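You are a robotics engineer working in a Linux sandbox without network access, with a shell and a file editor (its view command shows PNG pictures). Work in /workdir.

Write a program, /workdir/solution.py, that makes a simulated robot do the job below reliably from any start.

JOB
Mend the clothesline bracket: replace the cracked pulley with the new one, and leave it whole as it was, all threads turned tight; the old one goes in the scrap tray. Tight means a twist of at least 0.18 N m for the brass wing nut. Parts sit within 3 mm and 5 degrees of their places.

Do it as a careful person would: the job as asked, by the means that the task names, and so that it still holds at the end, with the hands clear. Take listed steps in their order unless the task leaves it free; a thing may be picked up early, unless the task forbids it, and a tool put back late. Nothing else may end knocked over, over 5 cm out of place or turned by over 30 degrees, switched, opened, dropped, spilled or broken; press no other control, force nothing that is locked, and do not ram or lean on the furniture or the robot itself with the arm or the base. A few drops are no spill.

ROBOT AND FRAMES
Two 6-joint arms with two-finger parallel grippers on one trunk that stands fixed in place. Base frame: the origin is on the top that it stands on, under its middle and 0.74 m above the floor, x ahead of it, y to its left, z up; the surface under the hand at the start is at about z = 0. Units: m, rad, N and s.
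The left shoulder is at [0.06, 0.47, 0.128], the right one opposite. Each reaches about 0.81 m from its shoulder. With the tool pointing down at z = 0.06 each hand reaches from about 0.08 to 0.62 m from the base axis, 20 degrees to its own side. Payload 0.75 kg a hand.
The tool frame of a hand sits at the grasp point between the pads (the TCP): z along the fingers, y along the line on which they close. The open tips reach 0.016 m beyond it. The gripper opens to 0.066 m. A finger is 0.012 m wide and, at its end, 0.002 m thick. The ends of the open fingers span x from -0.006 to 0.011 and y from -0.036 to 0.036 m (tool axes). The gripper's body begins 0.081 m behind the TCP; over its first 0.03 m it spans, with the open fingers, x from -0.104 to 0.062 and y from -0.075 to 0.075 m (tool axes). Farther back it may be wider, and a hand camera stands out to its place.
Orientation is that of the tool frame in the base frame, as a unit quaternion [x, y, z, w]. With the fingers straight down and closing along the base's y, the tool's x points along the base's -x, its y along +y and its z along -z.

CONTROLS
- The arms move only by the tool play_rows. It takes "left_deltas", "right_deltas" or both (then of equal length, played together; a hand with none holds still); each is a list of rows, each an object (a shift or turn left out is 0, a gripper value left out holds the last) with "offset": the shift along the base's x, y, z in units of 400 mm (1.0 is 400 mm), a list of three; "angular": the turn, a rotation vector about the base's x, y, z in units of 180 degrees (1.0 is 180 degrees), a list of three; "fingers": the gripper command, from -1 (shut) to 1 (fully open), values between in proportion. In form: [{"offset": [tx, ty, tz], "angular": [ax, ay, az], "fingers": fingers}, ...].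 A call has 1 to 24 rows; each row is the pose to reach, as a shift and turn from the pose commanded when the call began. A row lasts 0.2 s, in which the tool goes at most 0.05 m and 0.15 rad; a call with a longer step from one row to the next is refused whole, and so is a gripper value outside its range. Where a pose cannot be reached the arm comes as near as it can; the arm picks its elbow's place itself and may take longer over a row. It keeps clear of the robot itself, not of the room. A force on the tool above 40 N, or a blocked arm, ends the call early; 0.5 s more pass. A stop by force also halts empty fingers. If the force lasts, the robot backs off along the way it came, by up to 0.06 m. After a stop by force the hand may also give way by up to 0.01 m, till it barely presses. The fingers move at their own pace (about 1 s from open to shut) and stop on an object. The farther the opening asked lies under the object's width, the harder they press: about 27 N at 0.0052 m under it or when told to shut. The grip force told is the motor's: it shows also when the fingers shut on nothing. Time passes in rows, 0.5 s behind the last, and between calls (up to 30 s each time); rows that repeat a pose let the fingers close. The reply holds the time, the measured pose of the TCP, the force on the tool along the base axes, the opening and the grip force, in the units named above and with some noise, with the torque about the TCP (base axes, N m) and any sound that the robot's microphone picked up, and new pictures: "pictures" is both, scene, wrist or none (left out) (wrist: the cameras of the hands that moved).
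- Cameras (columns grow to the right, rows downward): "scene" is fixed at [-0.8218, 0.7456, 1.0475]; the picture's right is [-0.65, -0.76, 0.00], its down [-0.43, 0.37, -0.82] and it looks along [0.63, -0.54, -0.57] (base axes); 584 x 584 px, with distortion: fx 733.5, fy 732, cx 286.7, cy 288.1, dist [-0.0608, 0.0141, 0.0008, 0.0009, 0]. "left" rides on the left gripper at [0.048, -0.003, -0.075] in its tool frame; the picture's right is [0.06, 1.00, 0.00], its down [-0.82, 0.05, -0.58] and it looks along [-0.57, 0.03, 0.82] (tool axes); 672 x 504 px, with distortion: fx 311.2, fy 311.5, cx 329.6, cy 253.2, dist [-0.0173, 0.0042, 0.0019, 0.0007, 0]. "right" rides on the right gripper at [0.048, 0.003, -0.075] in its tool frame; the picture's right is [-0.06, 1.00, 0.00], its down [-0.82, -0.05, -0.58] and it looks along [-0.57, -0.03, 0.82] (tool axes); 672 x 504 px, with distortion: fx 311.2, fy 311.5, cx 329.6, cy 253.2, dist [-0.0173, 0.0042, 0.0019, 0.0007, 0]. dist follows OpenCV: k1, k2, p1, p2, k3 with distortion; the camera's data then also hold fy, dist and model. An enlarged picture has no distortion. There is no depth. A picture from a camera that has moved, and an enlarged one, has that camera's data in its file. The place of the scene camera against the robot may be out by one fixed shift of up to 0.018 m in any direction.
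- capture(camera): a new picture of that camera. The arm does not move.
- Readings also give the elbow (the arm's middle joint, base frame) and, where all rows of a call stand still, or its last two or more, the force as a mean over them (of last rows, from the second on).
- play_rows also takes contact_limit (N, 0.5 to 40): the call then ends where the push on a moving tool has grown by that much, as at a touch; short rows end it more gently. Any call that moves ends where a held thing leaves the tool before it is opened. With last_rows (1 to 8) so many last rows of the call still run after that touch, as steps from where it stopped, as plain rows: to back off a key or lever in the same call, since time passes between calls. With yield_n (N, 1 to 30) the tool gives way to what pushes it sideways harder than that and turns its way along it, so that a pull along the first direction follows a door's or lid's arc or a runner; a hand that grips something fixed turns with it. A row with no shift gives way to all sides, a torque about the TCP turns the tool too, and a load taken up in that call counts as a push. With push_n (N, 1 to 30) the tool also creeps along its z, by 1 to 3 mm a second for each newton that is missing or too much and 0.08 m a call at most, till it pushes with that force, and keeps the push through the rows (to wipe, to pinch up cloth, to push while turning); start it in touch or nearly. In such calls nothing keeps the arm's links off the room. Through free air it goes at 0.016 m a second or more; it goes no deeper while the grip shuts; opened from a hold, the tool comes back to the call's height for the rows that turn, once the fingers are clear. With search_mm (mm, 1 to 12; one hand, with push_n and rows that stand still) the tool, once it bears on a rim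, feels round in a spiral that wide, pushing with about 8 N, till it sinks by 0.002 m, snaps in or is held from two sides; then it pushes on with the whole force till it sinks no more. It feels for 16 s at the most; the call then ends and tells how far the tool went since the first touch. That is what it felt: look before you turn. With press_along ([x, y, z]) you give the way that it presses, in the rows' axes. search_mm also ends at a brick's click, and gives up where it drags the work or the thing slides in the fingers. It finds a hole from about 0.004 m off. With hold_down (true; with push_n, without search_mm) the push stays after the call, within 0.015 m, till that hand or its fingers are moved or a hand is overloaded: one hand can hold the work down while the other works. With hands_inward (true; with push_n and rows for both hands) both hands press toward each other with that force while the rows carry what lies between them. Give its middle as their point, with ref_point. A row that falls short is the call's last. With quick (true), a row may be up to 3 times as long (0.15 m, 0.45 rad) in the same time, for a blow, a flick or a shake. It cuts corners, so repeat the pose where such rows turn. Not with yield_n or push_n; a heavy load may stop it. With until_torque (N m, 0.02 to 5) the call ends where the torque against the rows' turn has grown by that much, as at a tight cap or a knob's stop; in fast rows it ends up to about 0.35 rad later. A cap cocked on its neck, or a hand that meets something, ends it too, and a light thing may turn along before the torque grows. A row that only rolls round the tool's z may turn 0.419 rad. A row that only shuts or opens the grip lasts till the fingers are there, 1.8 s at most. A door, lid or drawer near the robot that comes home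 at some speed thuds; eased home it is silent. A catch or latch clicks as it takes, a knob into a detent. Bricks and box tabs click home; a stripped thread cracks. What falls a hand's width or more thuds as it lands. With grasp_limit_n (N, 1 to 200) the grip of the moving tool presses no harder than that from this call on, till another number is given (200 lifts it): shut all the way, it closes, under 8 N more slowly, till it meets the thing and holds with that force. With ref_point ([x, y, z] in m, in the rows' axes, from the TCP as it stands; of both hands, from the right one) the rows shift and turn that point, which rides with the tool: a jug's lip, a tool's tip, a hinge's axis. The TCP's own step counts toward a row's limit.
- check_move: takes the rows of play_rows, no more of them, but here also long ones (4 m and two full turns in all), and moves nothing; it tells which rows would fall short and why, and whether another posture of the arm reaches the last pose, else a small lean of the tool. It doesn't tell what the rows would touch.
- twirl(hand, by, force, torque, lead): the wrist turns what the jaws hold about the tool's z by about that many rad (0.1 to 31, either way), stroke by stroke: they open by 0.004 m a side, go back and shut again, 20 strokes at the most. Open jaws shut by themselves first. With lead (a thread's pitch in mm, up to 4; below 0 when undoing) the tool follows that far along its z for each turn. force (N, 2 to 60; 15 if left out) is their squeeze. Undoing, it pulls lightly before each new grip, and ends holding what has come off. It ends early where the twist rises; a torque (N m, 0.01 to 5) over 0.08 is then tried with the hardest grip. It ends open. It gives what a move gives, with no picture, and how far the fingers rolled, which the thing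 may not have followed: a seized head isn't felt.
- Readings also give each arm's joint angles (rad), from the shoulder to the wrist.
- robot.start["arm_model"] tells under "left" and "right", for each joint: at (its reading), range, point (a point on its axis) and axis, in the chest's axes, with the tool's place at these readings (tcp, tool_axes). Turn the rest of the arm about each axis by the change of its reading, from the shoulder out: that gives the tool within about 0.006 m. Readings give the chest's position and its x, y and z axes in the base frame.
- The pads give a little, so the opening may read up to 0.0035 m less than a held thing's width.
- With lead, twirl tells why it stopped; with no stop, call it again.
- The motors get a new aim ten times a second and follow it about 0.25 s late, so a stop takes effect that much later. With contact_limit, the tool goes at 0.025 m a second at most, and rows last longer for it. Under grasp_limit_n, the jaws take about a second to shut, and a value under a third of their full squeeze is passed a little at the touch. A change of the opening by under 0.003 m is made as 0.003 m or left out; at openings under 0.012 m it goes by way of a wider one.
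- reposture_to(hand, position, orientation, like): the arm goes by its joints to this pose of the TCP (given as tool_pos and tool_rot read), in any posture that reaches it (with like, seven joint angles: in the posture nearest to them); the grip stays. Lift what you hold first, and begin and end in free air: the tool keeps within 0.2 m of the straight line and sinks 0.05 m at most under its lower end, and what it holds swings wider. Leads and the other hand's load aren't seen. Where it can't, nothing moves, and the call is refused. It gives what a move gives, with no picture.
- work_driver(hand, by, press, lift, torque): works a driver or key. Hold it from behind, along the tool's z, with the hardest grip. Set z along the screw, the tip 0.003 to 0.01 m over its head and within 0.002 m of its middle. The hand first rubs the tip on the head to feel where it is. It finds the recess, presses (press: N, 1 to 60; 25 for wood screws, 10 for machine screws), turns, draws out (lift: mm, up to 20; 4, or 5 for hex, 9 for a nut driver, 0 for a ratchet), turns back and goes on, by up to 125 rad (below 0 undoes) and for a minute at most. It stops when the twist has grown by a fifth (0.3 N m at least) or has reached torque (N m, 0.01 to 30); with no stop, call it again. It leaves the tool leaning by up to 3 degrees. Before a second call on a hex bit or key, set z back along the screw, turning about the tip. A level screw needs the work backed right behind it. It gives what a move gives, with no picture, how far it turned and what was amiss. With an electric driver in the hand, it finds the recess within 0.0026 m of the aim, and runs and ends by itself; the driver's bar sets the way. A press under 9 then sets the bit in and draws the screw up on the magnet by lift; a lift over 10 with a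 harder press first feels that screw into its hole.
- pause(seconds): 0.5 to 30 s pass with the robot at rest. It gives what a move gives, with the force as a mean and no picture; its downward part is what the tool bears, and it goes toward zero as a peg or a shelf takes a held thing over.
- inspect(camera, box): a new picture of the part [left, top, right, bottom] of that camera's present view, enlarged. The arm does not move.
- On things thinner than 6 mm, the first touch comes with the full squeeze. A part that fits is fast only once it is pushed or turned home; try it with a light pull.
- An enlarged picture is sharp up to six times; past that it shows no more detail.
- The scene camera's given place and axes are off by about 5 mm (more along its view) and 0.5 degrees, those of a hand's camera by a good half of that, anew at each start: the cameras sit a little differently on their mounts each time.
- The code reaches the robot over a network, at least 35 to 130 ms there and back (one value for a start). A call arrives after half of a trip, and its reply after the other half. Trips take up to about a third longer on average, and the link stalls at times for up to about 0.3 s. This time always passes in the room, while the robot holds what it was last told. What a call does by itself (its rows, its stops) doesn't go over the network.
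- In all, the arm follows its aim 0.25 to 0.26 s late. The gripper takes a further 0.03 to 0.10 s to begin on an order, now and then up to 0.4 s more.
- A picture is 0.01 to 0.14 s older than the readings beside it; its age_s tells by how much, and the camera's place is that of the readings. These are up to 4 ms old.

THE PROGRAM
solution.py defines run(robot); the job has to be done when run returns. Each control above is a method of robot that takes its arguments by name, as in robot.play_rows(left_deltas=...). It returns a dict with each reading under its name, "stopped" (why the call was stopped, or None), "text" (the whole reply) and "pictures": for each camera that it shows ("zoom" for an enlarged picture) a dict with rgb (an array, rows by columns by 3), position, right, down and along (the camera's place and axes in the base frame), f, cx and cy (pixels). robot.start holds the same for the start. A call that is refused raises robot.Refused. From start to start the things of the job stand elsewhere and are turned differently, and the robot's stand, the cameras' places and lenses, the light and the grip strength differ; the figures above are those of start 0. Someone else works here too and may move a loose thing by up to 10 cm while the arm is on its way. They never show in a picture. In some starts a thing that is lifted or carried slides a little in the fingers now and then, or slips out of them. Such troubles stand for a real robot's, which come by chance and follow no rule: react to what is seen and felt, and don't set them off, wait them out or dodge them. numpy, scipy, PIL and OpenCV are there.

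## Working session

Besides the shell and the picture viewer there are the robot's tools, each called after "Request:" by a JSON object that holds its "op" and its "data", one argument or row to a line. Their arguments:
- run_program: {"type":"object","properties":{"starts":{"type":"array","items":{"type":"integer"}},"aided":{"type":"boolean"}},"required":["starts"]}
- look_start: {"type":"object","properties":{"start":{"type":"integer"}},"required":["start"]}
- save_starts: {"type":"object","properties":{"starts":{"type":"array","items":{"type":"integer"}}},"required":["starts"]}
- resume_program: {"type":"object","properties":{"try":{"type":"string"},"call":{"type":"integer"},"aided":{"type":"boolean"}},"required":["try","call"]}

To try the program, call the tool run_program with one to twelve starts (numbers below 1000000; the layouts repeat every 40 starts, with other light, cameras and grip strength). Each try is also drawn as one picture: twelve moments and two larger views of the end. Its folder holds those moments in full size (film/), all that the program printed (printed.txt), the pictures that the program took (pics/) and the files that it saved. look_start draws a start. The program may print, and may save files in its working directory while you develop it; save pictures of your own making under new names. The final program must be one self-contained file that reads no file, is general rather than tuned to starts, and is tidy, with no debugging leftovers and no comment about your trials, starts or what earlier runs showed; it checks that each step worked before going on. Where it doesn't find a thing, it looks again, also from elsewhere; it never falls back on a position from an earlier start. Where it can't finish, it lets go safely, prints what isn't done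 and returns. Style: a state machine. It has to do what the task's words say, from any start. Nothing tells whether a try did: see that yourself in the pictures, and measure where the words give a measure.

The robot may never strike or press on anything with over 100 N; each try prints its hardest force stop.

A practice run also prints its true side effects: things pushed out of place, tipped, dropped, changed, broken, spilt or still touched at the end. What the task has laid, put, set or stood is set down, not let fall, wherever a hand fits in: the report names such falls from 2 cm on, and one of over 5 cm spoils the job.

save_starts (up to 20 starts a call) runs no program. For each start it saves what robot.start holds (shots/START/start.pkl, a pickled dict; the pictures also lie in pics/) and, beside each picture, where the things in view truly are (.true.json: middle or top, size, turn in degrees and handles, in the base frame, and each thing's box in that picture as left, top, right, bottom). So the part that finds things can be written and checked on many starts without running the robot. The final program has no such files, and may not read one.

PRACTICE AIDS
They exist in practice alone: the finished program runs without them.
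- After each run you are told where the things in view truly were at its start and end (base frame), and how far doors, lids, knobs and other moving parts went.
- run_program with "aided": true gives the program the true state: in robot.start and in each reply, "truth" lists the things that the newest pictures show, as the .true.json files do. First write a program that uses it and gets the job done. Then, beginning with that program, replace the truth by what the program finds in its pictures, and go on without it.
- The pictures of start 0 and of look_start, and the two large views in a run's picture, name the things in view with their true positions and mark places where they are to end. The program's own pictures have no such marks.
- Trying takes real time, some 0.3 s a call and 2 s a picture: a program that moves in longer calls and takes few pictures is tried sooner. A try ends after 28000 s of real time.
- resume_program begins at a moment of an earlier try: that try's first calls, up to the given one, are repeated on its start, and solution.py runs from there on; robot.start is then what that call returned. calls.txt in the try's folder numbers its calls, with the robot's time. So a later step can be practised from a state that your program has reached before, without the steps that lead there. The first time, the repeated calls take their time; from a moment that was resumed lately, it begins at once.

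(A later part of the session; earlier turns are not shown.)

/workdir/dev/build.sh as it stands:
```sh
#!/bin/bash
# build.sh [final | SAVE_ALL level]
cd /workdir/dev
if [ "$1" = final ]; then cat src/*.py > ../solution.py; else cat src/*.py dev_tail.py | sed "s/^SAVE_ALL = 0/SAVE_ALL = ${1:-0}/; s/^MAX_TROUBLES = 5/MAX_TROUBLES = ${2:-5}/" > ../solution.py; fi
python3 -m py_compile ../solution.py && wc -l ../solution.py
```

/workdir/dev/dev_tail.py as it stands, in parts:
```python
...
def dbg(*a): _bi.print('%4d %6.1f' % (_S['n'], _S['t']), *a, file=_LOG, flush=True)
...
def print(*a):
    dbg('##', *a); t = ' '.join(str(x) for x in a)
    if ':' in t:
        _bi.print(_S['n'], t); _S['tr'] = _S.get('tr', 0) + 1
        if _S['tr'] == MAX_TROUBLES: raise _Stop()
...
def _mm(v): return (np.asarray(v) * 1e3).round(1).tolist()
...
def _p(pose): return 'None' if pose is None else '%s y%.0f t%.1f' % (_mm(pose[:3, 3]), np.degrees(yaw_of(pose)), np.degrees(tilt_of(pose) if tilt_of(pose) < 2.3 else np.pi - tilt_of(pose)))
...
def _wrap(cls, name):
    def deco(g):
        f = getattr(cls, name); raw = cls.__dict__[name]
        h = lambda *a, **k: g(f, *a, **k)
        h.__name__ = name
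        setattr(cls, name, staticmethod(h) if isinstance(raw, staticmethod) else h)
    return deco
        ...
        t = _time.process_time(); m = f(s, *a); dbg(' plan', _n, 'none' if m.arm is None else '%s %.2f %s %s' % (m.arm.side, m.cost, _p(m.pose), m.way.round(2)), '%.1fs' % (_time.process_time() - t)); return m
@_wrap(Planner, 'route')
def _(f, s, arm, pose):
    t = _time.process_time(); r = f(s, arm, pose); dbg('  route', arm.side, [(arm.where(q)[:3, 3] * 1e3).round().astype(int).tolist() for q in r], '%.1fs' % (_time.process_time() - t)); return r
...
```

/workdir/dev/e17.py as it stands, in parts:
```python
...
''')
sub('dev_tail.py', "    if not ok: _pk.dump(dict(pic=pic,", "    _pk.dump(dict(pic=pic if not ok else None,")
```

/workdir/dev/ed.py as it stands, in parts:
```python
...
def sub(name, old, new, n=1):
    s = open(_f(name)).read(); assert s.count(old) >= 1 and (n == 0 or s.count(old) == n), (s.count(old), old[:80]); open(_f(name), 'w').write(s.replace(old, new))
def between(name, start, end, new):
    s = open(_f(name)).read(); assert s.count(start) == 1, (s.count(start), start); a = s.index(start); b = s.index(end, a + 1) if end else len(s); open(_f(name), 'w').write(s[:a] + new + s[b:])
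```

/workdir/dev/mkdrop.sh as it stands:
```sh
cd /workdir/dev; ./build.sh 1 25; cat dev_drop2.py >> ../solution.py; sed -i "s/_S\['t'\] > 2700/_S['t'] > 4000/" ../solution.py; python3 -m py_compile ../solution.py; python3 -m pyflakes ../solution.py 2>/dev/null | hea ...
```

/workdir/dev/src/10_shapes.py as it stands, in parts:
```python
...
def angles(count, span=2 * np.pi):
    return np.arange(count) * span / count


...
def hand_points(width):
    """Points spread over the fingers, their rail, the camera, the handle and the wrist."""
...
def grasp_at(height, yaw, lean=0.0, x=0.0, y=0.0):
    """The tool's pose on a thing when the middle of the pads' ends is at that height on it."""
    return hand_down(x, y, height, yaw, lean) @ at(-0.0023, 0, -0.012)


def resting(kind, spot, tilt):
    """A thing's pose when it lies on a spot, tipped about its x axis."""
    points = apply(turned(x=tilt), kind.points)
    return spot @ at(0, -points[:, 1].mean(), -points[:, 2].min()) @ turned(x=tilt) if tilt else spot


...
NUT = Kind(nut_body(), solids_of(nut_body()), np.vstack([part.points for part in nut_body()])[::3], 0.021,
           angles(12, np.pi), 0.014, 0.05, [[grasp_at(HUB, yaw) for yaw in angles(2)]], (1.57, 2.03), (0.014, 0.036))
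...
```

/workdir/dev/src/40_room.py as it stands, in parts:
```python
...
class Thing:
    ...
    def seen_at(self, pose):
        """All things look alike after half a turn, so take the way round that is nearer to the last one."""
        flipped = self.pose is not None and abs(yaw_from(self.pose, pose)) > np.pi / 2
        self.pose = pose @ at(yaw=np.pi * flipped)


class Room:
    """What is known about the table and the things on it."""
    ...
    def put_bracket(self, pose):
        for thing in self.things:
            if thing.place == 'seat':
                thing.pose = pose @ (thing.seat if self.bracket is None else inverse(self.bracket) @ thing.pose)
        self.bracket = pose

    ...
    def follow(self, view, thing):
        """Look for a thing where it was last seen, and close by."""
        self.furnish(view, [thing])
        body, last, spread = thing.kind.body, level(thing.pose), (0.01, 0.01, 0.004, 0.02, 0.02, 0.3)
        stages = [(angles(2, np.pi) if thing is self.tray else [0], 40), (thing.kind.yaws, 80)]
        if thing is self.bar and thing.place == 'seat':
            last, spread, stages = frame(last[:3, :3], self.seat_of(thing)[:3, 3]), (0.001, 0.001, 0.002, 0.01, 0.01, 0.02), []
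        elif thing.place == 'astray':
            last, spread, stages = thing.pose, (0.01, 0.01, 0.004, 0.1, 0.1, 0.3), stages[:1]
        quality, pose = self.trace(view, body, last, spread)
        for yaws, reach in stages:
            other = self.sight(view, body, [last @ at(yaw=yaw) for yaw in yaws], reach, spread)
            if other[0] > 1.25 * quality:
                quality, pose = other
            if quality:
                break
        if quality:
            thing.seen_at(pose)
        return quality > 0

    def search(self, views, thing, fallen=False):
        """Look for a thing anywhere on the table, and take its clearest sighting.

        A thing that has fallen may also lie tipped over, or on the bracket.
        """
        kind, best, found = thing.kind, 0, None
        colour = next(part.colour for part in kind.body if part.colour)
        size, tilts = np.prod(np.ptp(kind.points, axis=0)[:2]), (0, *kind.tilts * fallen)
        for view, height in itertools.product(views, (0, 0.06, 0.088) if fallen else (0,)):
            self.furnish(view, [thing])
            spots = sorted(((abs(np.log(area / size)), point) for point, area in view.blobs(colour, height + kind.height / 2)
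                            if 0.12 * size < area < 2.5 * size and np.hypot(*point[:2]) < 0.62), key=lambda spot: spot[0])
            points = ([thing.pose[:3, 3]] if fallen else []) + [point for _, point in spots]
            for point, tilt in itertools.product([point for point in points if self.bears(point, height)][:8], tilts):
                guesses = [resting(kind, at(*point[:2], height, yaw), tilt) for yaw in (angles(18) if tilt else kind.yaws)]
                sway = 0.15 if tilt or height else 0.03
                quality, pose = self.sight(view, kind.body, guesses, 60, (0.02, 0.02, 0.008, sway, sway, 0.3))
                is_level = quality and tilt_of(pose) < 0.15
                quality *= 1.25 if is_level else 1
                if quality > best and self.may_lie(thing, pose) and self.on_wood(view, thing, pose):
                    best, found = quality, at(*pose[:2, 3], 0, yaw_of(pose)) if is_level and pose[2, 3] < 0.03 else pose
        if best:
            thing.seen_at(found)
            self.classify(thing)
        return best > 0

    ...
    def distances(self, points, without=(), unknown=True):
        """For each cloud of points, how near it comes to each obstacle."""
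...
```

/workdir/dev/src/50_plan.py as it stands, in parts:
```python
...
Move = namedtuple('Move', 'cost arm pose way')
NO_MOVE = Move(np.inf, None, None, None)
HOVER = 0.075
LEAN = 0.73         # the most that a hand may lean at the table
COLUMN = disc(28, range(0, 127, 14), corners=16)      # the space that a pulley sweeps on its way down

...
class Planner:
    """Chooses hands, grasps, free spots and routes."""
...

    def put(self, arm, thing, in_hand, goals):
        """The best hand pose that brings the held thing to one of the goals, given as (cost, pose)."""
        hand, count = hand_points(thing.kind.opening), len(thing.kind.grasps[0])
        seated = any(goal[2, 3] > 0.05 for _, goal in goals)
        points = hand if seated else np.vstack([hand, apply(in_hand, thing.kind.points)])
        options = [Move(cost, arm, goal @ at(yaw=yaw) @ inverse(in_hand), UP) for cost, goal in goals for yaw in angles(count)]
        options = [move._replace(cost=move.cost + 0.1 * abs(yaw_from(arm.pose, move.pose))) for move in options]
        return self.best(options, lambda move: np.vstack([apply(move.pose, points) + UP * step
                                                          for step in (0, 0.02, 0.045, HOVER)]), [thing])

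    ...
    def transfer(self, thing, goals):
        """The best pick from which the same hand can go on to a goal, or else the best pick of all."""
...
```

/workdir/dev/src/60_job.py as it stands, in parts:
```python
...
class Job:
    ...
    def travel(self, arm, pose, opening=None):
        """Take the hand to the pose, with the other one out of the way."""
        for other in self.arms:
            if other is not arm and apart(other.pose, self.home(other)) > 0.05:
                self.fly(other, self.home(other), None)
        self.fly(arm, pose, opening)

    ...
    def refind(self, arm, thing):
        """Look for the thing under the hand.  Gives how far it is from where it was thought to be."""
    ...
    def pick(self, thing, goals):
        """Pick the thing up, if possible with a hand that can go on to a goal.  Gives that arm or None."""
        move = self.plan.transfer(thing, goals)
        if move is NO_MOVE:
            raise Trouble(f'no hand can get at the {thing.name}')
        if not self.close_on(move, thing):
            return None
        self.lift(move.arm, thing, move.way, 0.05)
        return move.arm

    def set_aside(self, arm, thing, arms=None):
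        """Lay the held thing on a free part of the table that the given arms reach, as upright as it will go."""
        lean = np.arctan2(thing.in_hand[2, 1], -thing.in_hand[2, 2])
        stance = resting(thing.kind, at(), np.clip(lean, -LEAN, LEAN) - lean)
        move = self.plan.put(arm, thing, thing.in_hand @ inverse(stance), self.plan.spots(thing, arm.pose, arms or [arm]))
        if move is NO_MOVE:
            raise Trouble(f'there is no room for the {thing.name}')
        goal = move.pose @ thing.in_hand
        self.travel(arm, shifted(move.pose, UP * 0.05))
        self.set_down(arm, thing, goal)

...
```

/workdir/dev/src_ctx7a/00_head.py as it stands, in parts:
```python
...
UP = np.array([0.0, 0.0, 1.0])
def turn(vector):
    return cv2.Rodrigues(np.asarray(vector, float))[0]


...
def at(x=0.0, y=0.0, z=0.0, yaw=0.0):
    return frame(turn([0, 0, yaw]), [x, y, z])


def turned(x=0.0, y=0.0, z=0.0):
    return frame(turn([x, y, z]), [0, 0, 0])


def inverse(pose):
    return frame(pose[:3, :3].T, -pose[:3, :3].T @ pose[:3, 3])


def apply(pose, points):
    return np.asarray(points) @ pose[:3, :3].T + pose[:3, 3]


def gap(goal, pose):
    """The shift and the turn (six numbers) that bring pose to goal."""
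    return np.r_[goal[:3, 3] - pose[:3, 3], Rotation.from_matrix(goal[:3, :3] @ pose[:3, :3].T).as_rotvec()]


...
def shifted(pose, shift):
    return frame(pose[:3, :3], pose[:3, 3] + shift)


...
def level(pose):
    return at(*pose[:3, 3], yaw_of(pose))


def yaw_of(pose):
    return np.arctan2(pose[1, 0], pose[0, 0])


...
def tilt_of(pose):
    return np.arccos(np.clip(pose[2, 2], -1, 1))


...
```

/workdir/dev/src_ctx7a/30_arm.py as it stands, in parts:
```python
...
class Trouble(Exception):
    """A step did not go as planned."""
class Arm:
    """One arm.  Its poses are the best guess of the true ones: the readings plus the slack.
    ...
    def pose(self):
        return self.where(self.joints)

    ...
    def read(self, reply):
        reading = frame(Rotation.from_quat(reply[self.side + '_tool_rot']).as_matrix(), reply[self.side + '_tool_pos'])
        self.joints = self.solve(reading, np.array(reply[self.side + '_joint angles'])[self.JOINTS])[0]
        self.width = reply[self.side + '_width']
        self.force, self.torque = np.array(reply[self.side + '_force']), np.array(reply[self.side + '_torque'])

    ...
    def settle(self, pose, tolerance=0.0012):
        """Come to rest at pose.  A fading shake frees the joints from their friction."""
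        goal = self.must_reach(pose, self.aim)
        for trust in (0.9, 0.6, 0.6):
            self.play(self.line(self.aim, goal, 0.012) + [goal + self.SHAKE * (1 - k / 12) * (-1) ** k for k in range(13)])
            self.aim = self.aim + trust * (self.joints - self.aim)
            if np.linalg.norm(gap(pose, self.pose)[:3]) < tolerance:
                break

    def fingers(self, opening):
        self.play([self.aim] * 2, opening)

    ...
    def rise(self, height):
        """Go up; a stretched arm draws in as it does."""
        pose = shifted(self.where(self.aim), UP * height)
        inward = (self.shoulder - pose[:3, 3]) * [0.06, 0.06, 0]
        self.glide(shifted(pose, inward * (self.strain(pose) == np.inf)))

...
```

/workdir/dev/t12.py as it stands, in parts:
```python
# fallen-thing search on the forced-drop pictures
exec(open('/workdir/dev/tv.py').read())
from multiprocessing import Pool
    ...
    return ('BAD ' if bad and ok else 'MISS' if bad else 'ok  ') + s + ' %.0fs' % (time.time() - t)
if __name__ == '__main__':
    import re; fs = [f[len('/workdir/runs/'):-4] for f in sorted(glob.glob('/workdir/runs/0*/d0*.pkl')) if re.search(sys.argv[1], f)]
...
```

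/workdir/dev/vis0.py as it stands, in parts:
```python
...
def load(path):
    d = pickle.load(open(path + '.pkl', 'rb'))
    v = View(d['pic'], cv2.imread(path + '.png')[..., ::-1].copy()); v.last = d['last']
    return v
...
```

```bash
cd /workdir; for r in 027_start48 030_start237; do echo == $r; n=$(grep -n 'plan transfer none' runs/$r/dbg.txt | head -1 | cut -d: -f1); sed -n $((n-14)),$((n+14))p runs/$r/dbg.txt | cut -c1-330; done; grep -n -B3 -A3 'transfer.* 5.07' runs/026_start105/dbg.txt | cut -c1-250; cat dev/tv.py
```

```text
== 027_start48
 448  959.5   follow new pulley True ['0.98/130', '0.98/130'] [198.7, -99.3, 58.9] y-87 t0.3 d [-0.2, -3.7, -0.9] tool [3.4, -0.1, 64.7] TRUE [195.0, -105.0, 68.0] y46 t0 err [3.7, 5.6, -0.1]
 448  959.5 ## mount keeper bar
 451  959.5  plan put right 3.02 [198.7, -101.7, 96.0] y89 t0.0 [0. 0. 1.] 0.1s
 452  959.5  plan put right 3.33 [198.7, -97.1, 96.0] y-91 t0.0 [0. 0. 1.] 0.1s
 452  959.5  plan transfer right 0.15 [301.6, -404.2, 19.2] y89 t0.5 [0. 0. 1.] 0.3s
 453  959.5   route right [[200, -100, 150], [302, -404, 150], [302, -404, 94]] 1.0s
 457  967.3    align right False ['0.00/0'] [0.0, 0.0, 0.0] [0.0, 0.0, 0.0]
 457  967.3   follow keeper bar True ['1.00/176', '1.00/176', '0.68/150', '0.82/150', '0.79/149'] [308.0, -399.8, 3.1] y90 t0.3 d [6.4, 2.0, 1.9] tool [0.9, 7.7, 97.0] TRUE [300.0, -401.0, 5.0] y-90 t0 err [8.0, 1.2, 3.1]
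 459  976.0    settle 2 [308.0, -402.2, 39.1] y90 t0.3 [-0.1, -0.8, 0.1] F [1.4, 0.1, -1.4]
 460  976.0    align right False ['0.00/0'] [0.0, 0.0, 0.0] [0.0, 0.0, 0.0]
 460  976.0   follow keeper bar False ['0.00/0', '0.04/5'] [308.0, -399.8, 3.1] y90 t0.3 d [0.0, 0.0, 0.0] tool [4.5, 0.9, 36.3] TRUE [243.0, -409.0, 5.0] y-90 t0 err [65.0, 9.2, 3.1]
 460  976.0   search keeper bar True ['0.70/76', '0.55/60', '0.69/75', '0.69/78'] [252.1, -306.9, 0.0] y89 t0.0 TRUE [243.0, -409.0, 5.0] y-90 t0 err [9.1, 102.1, 0.0]
 461  981.1    shift [0.0, 0.0, 50.0] -> [-2.6, -0.3, 45.9] F [-0.5, 0.0, -4.0] w 0.0502 True
 461  981.1 ## mount keeper bar
 461  981.1  plan transfer none 0.0s
 461  981.1 ## mount: no hand can get at the keeper bar
 463  983.8    rise in tool axes [0.4, -0.3, -49.3] F [-0.1, -1.2, -4.4]
 463  983.8 ## find keeper bar
 465  983.8   route right [[308, -403, 139], [252, -307, 200], [252, -307, 200]] 0.8s
 467  988.6    align right True ['0.99/53'] [-2.6, 2.3, -2.1] [0.6, 0.7, 0.1]
 467  988.6   follow keeper bar True ['0.44/85', '1.00/186', '1.00/186', '1.00/186', '1.00/186'] [245.4, -405.3, 2.7] y90 t0.3 d [-6.7, -98.4, 2.7] tool [-0.0, -91.2, 193.7] TRUE [243.0, -409.0, 5.0] y-90 t0 err [2.4, 3.7, 2.7]
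 467  988.6 ## mount keeper bar
 470  988.6  plan put right 3.18 [199.0, -97.1, 96.0] y-91 t0.0 [0. 0. 1.] 0.1s
 471  988.6  plan put right 3.17 [199.0, -101.7, 96.0] y89 t0.0 [0. 0. 1.] 0.1s
 471  988.6  plan transfer right 0.61 [245.4, -402.9, 20.7] y-90 t0.3 [0. 0. 1.] 0.3s
 472  988.6   route right [[250, -309, 198], [245, -403, 96], [245, -403, 96]] 0.7s
 474  995.3    align right True ['0.83/74'] [-2.7, -0.0, -1.4] [-0.2, 0.6, -0.0]
 474  995.3   follow keeper bar True ['1.00/189', '0.65/149', '1.00/189', '0.59/141', '1.00/189'] [245.6, -408.1, 0.7] y90 t0.4 d [0.3, -2.8, -2.0] tool [3.7, -2.6, 96.6] TRUE [243.0, -409.0, 5.0] y-90 t0 err [2.7, 0.9, 0.7]
 476 1004.2    settle 2 [245.7, -405.9, 36.7] y-90 t0.4 [1.2, 0.8, 0.2] F [2.9, 1.1, 0.9]
== 030_start237
 495  966.1    settle 3 [299.1, -102.2, 111.1] y89 t16.3 [1.4, -0.5, 1.0] F [0.1, -0.6, -1.5]
 496  966.1    align right True ['1.00/123'] [0.5, 0.1, -0.1] [0.1, 0.2, -0.0]
 496  966.1   hold new pulley True ['0.85/128'] [-2.1, -0.1, 19.3] y132 t16.1 w 0.0532 at [299.1, -98.0, 92.8] y-44 t0.1 TRUE [295.0, -106.0, 106.0] y103 t3 err [4.1, 8.0, -4.2]
 496  966.1    offset [-0.0, 0.8, 33.8]
 497  972.4    play right 2 {'push_n': 8, 'search_mm': 5} [296.1, -110.8, 76.4] F [0.5, -1.2, 3.8] Tz -0.07 w 0.0532 ['the right tool went since the first touch: [-0.0005, -0.0004, -0.0185]', 'stopped in row 2 (right hand): it sank and bears again, or is held from two sides; the commanded pose is now t']
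 498  972.4    align right True ['0.98/93'] [-1.2, -0.2, 1.2] [-0.0, 0.0, -0.1]
 498  972.4   hold new pulley True ['0.87/132'] [-2.2, -0.1, 18.9] y132 t17.1 w 0.0532 at [299.0, -97.3, 55.7] y-44 t0.4 TRUE [295.0, -105.0, 68.0] y103 t1 err [4.0, 7.8, -3.3]
 498  972.4    offset [0.0, 1.6, -3.3]
 499  974.4    play right 7 {'contact_limit': 1} [296.1, -110.8, 76.4] F [0.7, 0.7, 3.9] Tz -0.02 w 0.0532 ['stopped in row 4 (right hand): the force on the tool changed by as much as was asked; the commanded pose now l']
 499  974.4    shift [-0.0, -0.0, -6.0] -> [-0.0, -0.0, -0.0] F [0.7, 0.7, 3.9] w 0.0532 False
 501  977.1    rise in tool axes [12.1, -0.9, -43.7] F [0.8, 0.6, -3.5]
 502  977.1    align right True ['0.71/162'] [-0.2, 0.1, 0.4] [0.0, -1.1, -0.0]
 502  977.1   follow new pulley True ['1.00/104', '1.00/104'] [299.1, -98.9, 56.3] y-45 t0.2 d [-1.0, -0.3, 0.5] tool [-14.6, 1.8, 62.2] TRUE [295.0, -104.0, 68.0] y103 t0 err [4.1, 5.1, -2.7]
 502  977.1 ## mount keeper bar
 502  977.1  plan transfer none 0.0s
 502  977.1 ## mount: no hand can get at the keeper bar
 504  980.6    rise in tool axes [17.2, 1.4, -46.0] F [0.8, 0.9, -2.4]
 504  980.6 ## find keeper bar
 506  980.6   route right [[300, -102, 180], [384, -336, 200], [384, -336, 200]] 0.5s
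 508  985.0    align right False ['1.00/22'] [0.0, 0.0, 0.0] [0.0, 0.0, 0.0]
 508  985.0   follow keeper bar True ['0.63/93', '1.00/96', '1.00/96', '0.78/64', '0.70/49'] [303.8, -341.0, 1.6] y-179 t0.0 d [-79.8, -5.3, 0.6] tool [70.0, -8.9, 202.4] TRUE [296.0, -340.0, 5.0] y0 t0 err [7.8, -1.0, 1.6]
 508  985.0 ## mount keeper bar
 511  985.0  plan put right 2.27 [298.9, -101.4, 96.0] y91 t0.0 [0. 0. 1.] 0.1s
 512  985.0  plan put right 2.29 [298.9, -96.8, 96.0] y-89 t0.0 [0. 0. 1.] 0.0s
 512  985.0  plan transfer right 0.05 [306.1, -341.0, 19.6] y-179 t0.0 [0. 0. 1.] 0.3s
 513  985.0   route right [[384, -336, 200], [306, -341, 95], [306, -341, 95]] 0.4s
 515  988.3    align right False ['0.85/22', '0.84/21'] [0.0, 0.0, 0.0] [0.0, 0.0, 0.0]
 515  988.3   follow keeper bar True ['1.00/189', '0.67/151', '0.61/146', '1.00/189', '1.00/189'] [305.5, -338.3, 1.5] y-179 t0.3 d [1.7, 2.7, -0.1] tool [-1.4, 3.8, 97.4] TRUE [296.0, -340.0, 5.0] y0 t0 err [9.5, 1.7, 1.5]
 517  996.9    settle 2 [307.7, -338.2, 37.5] y-179 t0.3 [0.8, -0.2, 0.2] F [0.1, 0.3, 0.3]
374- 479  946.3   search wing nut True ['0.32/34', '0.29/31', '0.30/33', '0.35/36', '0.17/8', '0.14/6', '0.13/6', '0.13/6'] [277.2, -100.3, 0.0] y-91 t0.0 TRUE [269.0, -100.0, 11.0] y90 t0 err [8.2, -0.3, -0.5]
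375- 479  946.3 ## mount wing nut
376- 481  946.3  plan put right 1.25 [150.3, -239.6, 107.5] y-90 t0.0 [0. 0. 1.] 0.1s
377: 481  946.3  plan transfer right 5.07 [277.2, -98.0, 19.5] y-91 t0.0 [0. 0. 1.] 0.2s
378- 482  946.3   route right [[277, -226, 98], [277, -98, 94], [277, -98, 94]] 0.4s
379- 484  952.6    align right False ['0.49/17'] [0.0, 0.0, 0.0] [0.0, 0.0, 0.0]
380- 484  952.6   follow wing nut True ['0.74/26', '0.75/27'] [275.1, -95.9, 0.3] y-90 t0.2 d [-2.0, 4.3, 0.3] tool [-7.0, 1.2, 91.6] TRUE [269.0, -100.0, 11.0] y90 t0 err [6.2, 4.1, -0.2]
# offline test helpers
import pickle, glob, time, sys, json
for f in ('00_head', '10_shapes', '20_sight', '30_arm', '40_room'): exec(open(f'/workdir/dev/src/{f}.py').read())
np.set_printoptions(precision=4, suppress=True, linewidth=200)
def loadpic(path):
    d = pickle.load(open(f'/workdir/runs/{path}.pkl', 'rb')); d['pic']['rgb'] = cv2.imread(f'/workdir/runs/{path}.png')[..., ::-1].copy(); return d
def toolpose(l, h): return frame(Rotation.from_quat(l[h + '_tool_rot']).as_matrix(), l[h + '_tool_pos'])
def draw(v, pic, items, held=False):
    K = np.eye(3); K[:2, :2] = np.diag(v.focus); K[:2, 2] = v.centre
    im = cv2.undistort(pic['rgb'], K, np.array(pic.get('dist', [0] * 5), float))[..., ::-1].copy()
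    for body, pose in items:
        for c, P, p, n in v.outline(body, pose, held):
            o = v.edges(c.colour, p, n, 2)
            for a, b in zip(p, o): im[int(round(a[1])), int(round(a[0]))] = (255, 255, 0) if abs(b) < 1.2 else (255, 0, 255)
    return im
def loadfail(path):
    d = pickle.load(open(f'/workdir/runs/{path}.pkl', 'rb')); v = View(d['pic'], d['gains']); v.pose, v.tool = d['pose'], d['tool']
    P = lambda b: [Part(*p) for p in b]
    v.below = [(P(b), w) for b, w in d['below']]; v.above = [(P(b), w) for b, w in d['above']]; v.pic = d['pic']
    return v, P(d['body']), d['where'], d['held'], d
def undist(v, pic, gains=np.ones(3)):
    K = np.eye(3); K[:2, :2] = np.diag(v.focus); K[:2, 2] = v.centre
    return np.clip(cv2.undistort(np.ascontiguousarray(pic['rgb']), K, np.array(pic.get('dist', [0] * 5), float)) * gains, 0, 255).astype(np.uint8)
def crop(im, c, r=60, k=4):
    p = np.pad(im, [(r, r), (r, r)] + [(0, 0)] * (im.ndim - 2)); x, y = np.clip(np.round(c).astype(int), 0, [im.shape[1], im.shape[0]])
    return cv2.resize(p[y:y + 2 * r, x:x + 2 * r], None, fx=k, fy=k, interpolation=cv2.INTER_NEAREST)
```

```bash
cd /workdir/dev; cat > t13.py <<'E'
# offline planner harness
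exec(open('/workdir/dev/tv.py').read())
exec(open('/workdir/dev/src/50_plan.py').read())
class Rb:
    def __init__(s, n): s.start = pickle.load(open(f'/workdir/shots/{n}/start.pkl', 'rb'))
def mk(n=2, b=(0.195, -0.105, np.pi / 2)):
    rb = Rb(n); arms = [Arm(rb, 'left'), Arm(rb, 'right')]
    for a in arms: a.accepts = lambda *x: True
    room = Room(arms); room.put_bracket(at(b[0], b[1], 0, b[2])); room.free[:] = True
    return room, Planner(room)
def P(p): return '%s y%.0f t%.0f' % ((p[:3, 3] * 1e3).round().astype(int), np.degrees(yaw_of(p)), 180 - np.degrees(tilt_of(p)))
if __name__ == '__main__':
    room, plan = mk(); nut = room.nuts[0]; nut.place = 'astray'
    for xy in [(0.33, -0.2), (0.33, 0), (0.3, -0.35), (0.08, -0.25), (0.27, -0.17), (0.12, 0.03), (0.25,0.15)]:
        s = ''
        for yaw in angles(12):
            nut.pose = resting(NUT, at(*xy, 0, yaw), 1.57); m = plan.transfer(nut, [])
            s += ' %s%2.0f/%4.1f' % (m.arm.side[0], 180 - np.degrees(tilt_of(m.pose)), m.cost) if m.arm else '  --/----'
        print(xy, s)
E
python3 t13.py
```

```text
(0.33, -0.2)  r42/ 2.4 r42/ 2.4 r42/ 2.4 r42/ 2.6 r42/ 2.9 r42/ 2.9 r42/ 2.6 r28/ 4.9 r28/ 5.0 r14/ 5.4 r28/ 4.6 r28/ 4.6
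(0.33, 0)  r42/ 2.4 r42/ 2.5 r42/ 3.4 l 0/ 7.8 l42/ 3.4 l42/ 2.5 l42/ 2.6 l28/ 4.5 l14/ 5.5 l14/ 5.9 r14/ 5.7 r28/ 5.4
(0.3, -0.35)  r42/ 2.7 r42/ 2.4 r42/ 2.4 r42/ 2.3 r42/ 2.4 r42/ 2.4 r42/ 3.2 r28/ 4.4 r28/ 4.6 r28/ 4.7 r28/ 5.1 r42/ 3.8
(0.08, -0.25)  r14/ 6.6 r42/ 6.8 r14/ 6.4 r14/ 6.4 r 0/ 7.1 r14/ 6.5 r42/ 3.1 r42/ 2.4 r42/ 2.4 r42/ 2.5 r42/ 3.5 r28/ 5.9
(0.27, -0.17)  r14/12.9 r42/ 4.2 r42/ 2.6 r42/ 2.4 r42/ 2.6 r42/ 3.2 r 0/17.7 r42/16.6 r14/11.0 r 0/ 8.0 r14/10.2 r14/12.5
(0.12, 0.03)  l14/26.4  --/----  --/---- l 0/10.5 l14/13.1 r14/16.0  --/---- l42/12.2 l14/ 9.9 l 0/ 8.0 l 0/10.1 l 0/11.0
(0.25, 0.15)  l14/ 6.3 l 0/ 7.9 l42/ 3.9 l42/ 2.4 l42/ 2.4 l42/ 2.4 l42/ 2.6 l42/ 2.8 l42/ 2.5 l42/ 5.2 l 0/ 7.5 l 0/ 6.8
```

```bash
cd /workdir/dev; cat ed.py; python3 - <<'E'
import glob,re,numpy as np
L=[]
for f in glob.glob('/workdir/runs/02[6-9]*/dbg.txt')+glob.glob('/workdir/runs/030*/dbg.txt'):
    for l in open(f):
        m=re.search(r'settle .* F \[(.*)\]',l)
        if m: L.append((np.linalg.norm(eval(m.group(1))),f.split('/')[3],l.strip()[:150]))
L.sort(); print(len(L), np.percentile([x[0] for x in L],[50,90,99,99.9]))
for x in L[-12:]: print(x[1],x[2])
E
```

```text
# tiny edit helper: sub(file, old, new), between(file, start, end, new)
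def _f(name):
    import glob; return glob.glob(f'/workdir/dev/src/*{name}*.py')[0] if '.' not in name else '/workdir/dev/' + name
def sub(name, old, new, n=1):
    s = open(_f(name)).read(); assert s.count(old) >= 1 and (n == 0 or s.count(old) == n), (s.count(old), old[:80]); open(_f(name), 'w').write(s.replace(old, new))
def between(name, start, end, new):
    s = open(_f(name)).read(); assert s.count(start) == 1, (s.count(start), start); a = s.index(start); b = s.index(end, a + 1) if end else len(s); open(_f(name), 'w').write(s[:a] + new + s[b:])
3130 [ 2.15638587  4.33958518  7.2015818  10.4120539 ]
030_start238 366  749.1    settle 2 [196.6, -94.5, 74.7] y-91 t13.2 [0.3, 0.3, 0.1] F [-2.4, 7.7, -2.2]
027_start48 760 1582.9    settle 3 [201.3, -7.4, 138.9] y-91 t0.0 [0.8, 0.5, -1.4] F [1.7, 8.5, 1.1]
026_start110 556 1036.3    settle 2 [296.0, -7.9, 128.0] y90 t0.8 [-0.5, 0.3, 0.5] F [4.4, 7.8, -0.5]
027_start48 176  378.2    settle 3 [201.7, -14.5, 134.0] y89 t0.0 [-0.1, 0.9, -3.3] F [2.1, 9.1, 0.6]
026_start103 477  975.0    settle 3 [201.0, -5.6, 109.9] y90 t1.3 [0.3, 0.9, -2.1] F [3.1, 8.9, 0.4]
027_start153 911 2050.5    settle 3 [297.4, -3.3, 112.4] y-88 t0.0 [-0.2, 1.3, 1.4] F [4.4, 8.2, 2.3]
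026_start110 553 1028.7    settle 3 [295.5, -8.3, 128.0] y90 t0.1 [1.6, 1.3, -0.8] F [4.5, 9.2, 0.3]
027_start153 858 1907.5    settle 3 [297.5, -3.4, 114.5] y-88 t0.0 [0.3, 0.8, -3.2] F [4.6, 9.3, 0.4]
026_start92 312  714.2    settle 3 [293.2, -10.4, 140.2] y93 t0.0 [-1.0, -1.0, -0.4] F [3.2, 9.9, 0.5]
027_start150 527 1092.6    settle 3 [296.3, -5.6, 127.7] y90 t2.1 [-0.4, 0.5, -2.6] F [4.5, 9.5, -0.1]
026_start104 447  911.2    settle 3 [303.1, -10.1, 126.8] y90 t0.1 [1.1, 0.1, -6.0] F [4.6, 10.5, 0.9]
026_start110 459  872.6    settle 3 [335.6, 38.1, 23.9] y-6 t1.3 [11.8, 2.5, 8.4] F [11.3, -0.5, 12.4]
```

```bash
cd /workdir/dev; cp -r src src_ctx8a; python3 - <<'E'
from ed import *
sub('arm', """            self.aim = self.aim + trust * (self.joints - self.aim)
""", """            self.aim = self.aim + trust * (self.joints - self.aim)
            if np.linalg.norm(self.force) > 20:
                raise Trouble(f'the {self.side} hand bears on something')
""")
sub('room', """                sway = 0.15 if tilt or height else 0.03
""", """                sway = 0.15 if height or tilt and kind is not NUT else 0.03
""")
sub('room', """                    best, found = quality, at(*pose[:2, 3], 0, yaw_of(pose)) if is_level and pose[2, 3] < 0.03 else pose
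        if best:
            thing.seen_at(found)
""", """                    best, found = quality, level(pose) if is_level else pose
        if best:
            lowest = apply(found, kind.points)[:, 2].min()
            thing.seen_at(shifted(found, -UP * lowest * (lowest < 0.03)))
""")
sub('room', """            last, spread, stages = thing.pose, (0.01, 0.01, 0.004, 0.1, 0.1, 0.3), stages[:1]
""", """            sway = 0.02 if thing.pose[2, 3] < 0.03 and thing.kind is NUT else 0.1
            last, spread, stages = thing.pose, (0.01, 0.01, 0.004, sway, sway, 0.3), stages[:1]
""")
sub('plan', """    def put(self, arm, thing, in_hand, goals):
""", """    def rake(self, thing):
        \"\"\"The best stroke of the fingertips, from behind a thing, that draws it into the open: its start and its shift.\"\"\"
        room, hand, points = self.room, hand_points(RAKE), apply(thing.pose, thing.kind.points)
        best = NO_MOVE, None
        for yaw in yaw_of(thing.pose) + angles(16):
            line = at(*points[:, :2].mean(axis=0), 0, yaw)
            shift, (along, across, high) = 0.085 * line[:3, 0], apply(inverse(line), points).T
            space = room.distances(np.array([points + shift * share for share in np.linspace(0, 0.85, 6)]), [thing]).min(axis=1)
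            if high.min() > 0.01 or space[0] > min(0.07, space[-1] - 0.02) or space.min() < min(space[0], 0.004) - 0.002:
                continue
            behind = along[abs(across) < 0.02].min() - 0.011
            options = [Move(2 * lean + 100 * max(0.09 - space[-1], 0), arm,
                            line @ at(behind - high.max() * np.tan(steep)) @ turned(y=lean) @ grasp_at(0.007, flip),
                            line[:3, :3] @ turn([0, steep, 0]) @ UP)
                       for arm in room.arms for lean in (0, 0.35, 0.7) for steep in {0, lean / 2} for flip in angles(2)]
            move = self.best(options, lambda move: np.vstack([apply(move.pose, hand) + step for step in (
                move.way * HOVER, move.way * 0.04, move.way * 0.02, 0, shift / 2, shift, shift + UP * 0.05)]), [thing])
            if move.cost < best[0].cost:
                best = move, shift
        return best

    def put(self, arm, thing, in_hand, goals):
""")
sub('plan', """COLUMN = """, """RAKE = 0.008        # the opening of the fingers when their tips rake a thing along
COLUMN = """)
sub('job', """        move = self.plan.transfer(thing, goals)
        if move is NO_MOVE:
""", """        move = self.plan.transfer(thing, goals)
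        if move.cost > 7.5 and self.rake(thing):
            return None
        if move is NO_MOVE:
""")
sub('job', """    def set_aside(self, arm, thing, arms=None):
""", """    def rake(self, thing):
        \"\"\"Draw a thing that lies hard by others into the open.  Gives False if there is no way to.\"\"\"
        move, shift = self.plan.rake(thing)
        if move is NO_MOVE:
            return False
        arm, before = move.arm, thing.pose
        self.travel(arm, shifted(move.pose, move.way * HOVER), 0.05)
        if self.refind(arm, thing) < 0.008:
            arm.fingers(RAKE)
            arm.settle(shifted(move.pose, move.way * 0.03 + gap(thing.pose, before)[:3]), 0.002)
            arm.shift(-move.way * 0.03, 0.005, contact_limit=10)
            arm.shift(shift, 0.01, contact_limit=15)
            arm.rise(0.05)
            thing.pose, thing.place = shifted(thing.pose, shift), None
        return True

    def set_aside(self, arm, thing, arms=None):
""")
sub('dev_tail.py', """@_wrap(Planner, 'route')
""", """@_wrap(Planner, 'rake')
def _(f, s, th):
    t = _time.process_time(); m, d = f(s, th); dbg(' plan rake', 'none' if m.arm is None else '%s %.2f %s %s %s' % (m.arm.side, m.cost, _p(m.pose), m.way.round(2), _mm(d)), '%.1fs' % (_time.process_time() - t)); return m, d
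@_wrap(Planner, 'route')
""")
E
cat > t14.py <<'E'
exec(open('/workdir/dev/t13.py').read().split("if __name__")[0])
room, plan = mk(); nut = room.nuts[0]; nut.place = 'astray'; room.nuts[1].place = 'seat'
rng = np.random.default_rng(0)
def show(th):
    t = time.time(); m = plan.transfer(th, []); s = ' pick %s%2.0f/%4.1f' % (m.arm.side[0], 180 - np.degrees(tilt_of(m.pose)), m.cost) if m.arm else ' pick none'
    if m.cost > 7.5:
        m, d = plan.rake(th); s += ' | rake %s %s %.1f way %s shift %s' % (m.arm.side, P(m.pose), m.cost, m.way.round(2), (d * 1e3).round()) if m.arm else ' | rake NONE'
    print((apply(inverse(room.bracket) @ th.pose, th.kind.points.mean(axis=0)) * 1e3).round(), s, '%.1fs' % (time.time() - t))
for k in range(30):
    nut.pose = resting(NUT, room.bracket @ at(rng.choice([-.09, .09]) + rng.normal(0, .03), rng.choice([-1, 1]) * rng.uniform(.025, .09), 0, rng.uniform(0, 7)), rng.choice([1.57, 1.57, 2.03]))
    if room.distances(apply(nut.pose, NUT.points)[None], [nut], False).min() > 0: show(nut)
nut.place = room.nuts[1].place = None; room.bar.place = 'table'
for y in (-.07, -.055, -.044, -.03, .03, .044, .055, .07):
    room.bar.pose = room.bracket @ at(0.005, y); show(room.bar)
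E
python3 t14.py
```

```text
[86. 28.  7.]  pick r28/18.2 | rake NONE 0.8s
[101.  73.   7.]  pick r14/ 6.8 0.2s
[71. 25.  7.]  pick none | rake NONE 0.3s
[-127.   81.    7.]  pick r42/ 4.6 0.3s
[-59. -27.   7.]  pick none | rake NONE 0.3s
[100. -50.   7.]  pick none | rake right [232  -3  13] y175 t40 6.4 way [ 0.34 -0.03  0.94] shift [85. -7.  0.] 0.8s
[76. 67.  7.]  pick l42/32.4 | rake right [132 -23  13] y51 t40 8.9 way [0. 0. 1.] shift [-53. -66.   0.] 0.4s
[-95.  59.   7.]  pick r42/ 9.3 | rake right [ 143 -201   13] y-11 t40 5.3 way [0. 0. 1.] shift [-84.  16.   0.] 0.8s
[-94. -86.   7.]  pick r 0/13.6 | rake right [ 257 -193   19] y-14 t20 1.8 way [0. 0. 1.] shift [ 82. -21.   0.] 0.6s
[-46.  65.   7.]  pick r28/13.7 | rake right [ 150 -155   16] y169 t40 3.3 way [0. 0. 1.] shift [-83.  17.   0.] 0.5s
[101. -82.   7.]  pick l42/ 3.2 0.3s
[102. -54.   7.]  pick r42/ 6.6 0.2s
[-110.   38.    7.]  pick none | rake NONE 0.2s
[100.  68.   7.]  pick l 0/24.8 | rake left [130  16  19] y80 t0 12.7 way [0. 0. 1.] shift [-15. -84.   0.] 0.4s
[109.  66.   7.]  pick r14/11.5 | rake left [142 -15  13] y-56 t40 18.1 way [-0.19  0.28  0.94] shift [-48.  70.   0.] 0.6s
[50. 55.  7.]  pick l42/38.8 | rake right [155 -45  16] y-146 t40 7.2 way [0. 0. 1.] shift [-71. -47.   0.] 0.4s
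[-84. -76.   7.]  pick r 0/ 8.8 | rake right [ 252 -185   19] y-14 t20 2.1 way [0. 0. 1.] shift [ 83. -20.   0.] 0.8s
[52. 33.  7.]  pick none | rake NONE 0.5s
[ 68. -88.   7.]  pick r42/ 3.5 0.4s
[ 85. -54.   7.]  pick l42/ 4.6 0.5s
[108. -65.   7.]  pick l42/ 8.5 | rake left [243   0  19] y11 t20 4.1 way [0. 0. 1.] shift [83. 17.  0.] 1.0s
[ 93. -58.   7.]  pick l42/ 8.4 | rake right [240 -10  13] y170 t40 4.7 way [ 0.34 -0.06  0.94] shift [ 84. -15.   0.] 1.0s
[-47. -29.   7.]  pick none | rake NONE 0.3s
[-66. -42.   7.]  pick none | rake right [ 223 -179   13] y-151 t40 9.6 way [0.3  0.17 0.94] shift [74. 42.  0.] 0.4s
[-113.   33.    7.]  pick none | rake NONE 0.3s
[73. 61.  7.]  pick l28/28.5 | rake right [148 -17  16] y-132 t40 11.8 way [0. 0. 1.] shift [-57. -63.  -0.] 0.3s
[  5. -70.   5.]  pick none | rake right [ 246 -100   19] y-0 t20 2.3 way [0. 0. 1.] shift [85. -0.  0.] 0.4s
[  5. -55.   5.]  pick none | rake right [ 237 -100   13] y180 t40 4.8 way [ 0.34 -0.    0.94] shift [85. -0.  0.] 0.3s
[  5. -44.   5.]  pick none | rake right [ 226 -100   13] y180 t40 8.0 way [ 0.34 -0.    0.94] shift [85. -0.  0.] 0.2s
[  5. -30.   5.]  pick none | rake right [ 212 -100   13] y180 t40 20.9 way [ 0.34 -0.    0.94] shift [85. -0.  0.] 0.1s
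[ 5. 30.  5.]  pick none | rake NONE 0.0s
[ 5. 44.  5.]  pick none | rake NONE 0.0s
[ 5. 55.  5.]  pick none | rake NONE 0.0s
[ 5. 70.  5.]  pick none | rake NONE 0.0s
```

```bash
cd /workdir/dev; python3 - <<'E'
from ed import *
between('plan', "    def rake(self, thing):", "    def put(self", '''    def rake(self, thing):
        """The best stroke of the fingertips, from behind a thing, that draws it into the open: its start and its shift."""
        room, hand, points = self.room, hand_points(RAKE), apply(thing.pose, thing.kind.points)
        best, lengths = (NO_MOVE, None), np.linspace(0, 0.075, 6)
        for yaw in yaw_of(thing.pose) + angles(16):
            line = at(*points[:, :2].mean(axis=0), 0, yaw)
            along, across, high = apply(inverse(line), points).T
            space = room.distances(np.array([points + line[:3, 0] * length for length in lengths]), [thing]).min(axis=1)
            end = space.argmax()
            if high.min() > 0.01 or space[0] > min(0.07, space[end] - 0.012) or space[:end].min() < min(space[0], 0.004) - 0.002:
                continue
            behind, shift = along[abs(across) < 0.02].min() - 0.011, line[:3, 0] * (lengths[end] + 0.006)
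            options = [Move(2 * lean + 100 * max(0.09 - space[end], 0), arm,
                            line @ at(behind - high.max() * np.tan(steep)) @ turned(y=lean) @ grasp_at(0.007, flip),
                            line[:3, :3] @ turn([0, steep, 0]) @ UP)
                       for arm in room.arms for lean in (0, 0.35, 0.7) for steep in {0, lean / 2} for flip in angles(2)]
            move = self.best(options, lambda move: np.vstack([apply(move.pose, hand) + step for step in (
                move.way * HOVER, move.way * 0.04, move.way * 0.02, 0, shift / 2, shift, shift + UP * 0.05)]), [thing])
            if move.cost < best[0].cost:
                best = move, shift
        return best

''')
E
cat >> t14.py <<'E'
for y in (-.12, -.1, -.09, -.08, .08, .09, .1, .11):
    room.bar.pose = room.bracket @ at(0.005, y); show(room.bar)
E
python3 t14.py | tail -28
```

```text
[109.  66.   7.]  pick r14/11.5 | rake left [112  15  19] y147 t0 15.8 way [0. 0. 1.] shift [ 30. -20.   0.] 1.0s
[50. 55.  7.]  pick l42/38.8 | rake right [152 -46  13] y34 t40 7.3 way [0. 0. 1.] shift [-67. -45.   0.] 0.6s
[-84. -76.   7.]  pick r 0/ 8.8 | rake right [ 252 -185   19] y-14 t20 1.8 way [0. 0. 1.] shift [ 79. -19.   0.] 1.0s
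[52. 33.  7.]  pick none | rake NONE 0.6s
[ 68. -88.   7.]  pick r42/ 3.5 0.3s
[ 85. -54.   7.]  pick l42/ 4.6 0.3s
[108. -65.   7.]  pick l42/ 8.5 | rake left [243   0  19] y11 t20 3.8 way [0. 0. 1.] shift [79. 16.  0.] 0.8s
[ 93. -58.   7.]  pick l42/ 8.4 | rake right [240 -10  13] y170 t40 4.5 way [ 0.34 -0.06  0.94] shift [ 80. -14.   0.] 0.9s
[-47. -29.   7.]  pick none | rake NONE 0.3s
[-66. -42.   7.]  pick none | rake right [ 223 -179   13] y-151 t40 9.4 way [0.3  0.17 0.94] shift [71. 40.  0.] 0.3s
[-113.   33.    7.]  pick none | rake NONE 0.3s
[73. 61.  7.]  pick l28/28.5 | rake right [148 -17  16] y-132 t40 11.7 way [0. 0. 1.] shift [-54. -60.  -0.] 0.4s
[  5. -70.   5.]  pick none | rake right [ 246 -100   19] y-0 t20 2.0 way [0. 0. 1.] shift [81. -0.  0.] 0.4s
[  5. -55.   5.]  pick none | rake right [ 237 -100   13] y180 t40 4.6 way [ 0.34 -0.    0.94] shift [81. -0.  0.] 0.3s
[  5. -44.   5.]  pick none | rake right [ 226 -100   13] y180 t40 7.7 way [ 0.34 -0.    0.94] shift [81. -0.  0.] 0.3s
[  5. -30.   5.]  pick none | rake right [ 212 -100   13] y180 t40 20.6 way [ 0.34 -0.    0.94] shift [81. -0.  0.] 0.2s
[ 5. 30.  5.]  pick none | rake NONE 0.1s
[ 5. 44.  5.]  pick none | rake right [171 -92  16] y-158 t40 17.4 way [-0.32 -0.13  0.94] shift [-61. -25.   0.] 0.3s
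[ 5. 55.  5.]  pick none | rake right [157 -93  13] y22 t40 9.1 way [-0.32 -0.13  0.94] shift [-47. -20.   0.] 0.3s
[ 5. 70.  5.]  pick none | rake right [ 144 -100   19] y180 t20 6.9 way [0. 0. 1.] shift [-36.   0.   0.] 0.5s
[   5. -120.    5.]  pick r 0/ 0.2 0.0s
[   5. -100.    5.]  pick r 0/ 0.5 0.1s
[  5. -90.   5.]  pick r 0/ 2.2 0.0s
[  5. -80.   5.]  pick r 0/10.3 | rake right [ 256 -100   19] y-0 t20 0.8 way [0. 0. 1.] shift [81. -0.  0.] 0.5s
[ 5. 80.  5.]  pick r 0/10.2 | rake right [ 134 -100   19] y180 t20 6.5 way [0. 0. 1.] shift [-21.   0.   0.] 0.5s
[ 5. 90.  5.]  pick r 0/ 2.2 0.0s
[  5. 100.   5.]  pick r 0/ 0.5 0.0s
[  5. 110.   5.]  pick r 0/ 0.1 0.0s
```

```bash
cd /workdir/dev; sed -i 's/build.sh 1 25/build.sh 1 13/' mkdrop.sh; bash mkdrop.sh
```

```text
1753 ../solution.py
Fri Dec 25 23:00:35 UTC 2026
```

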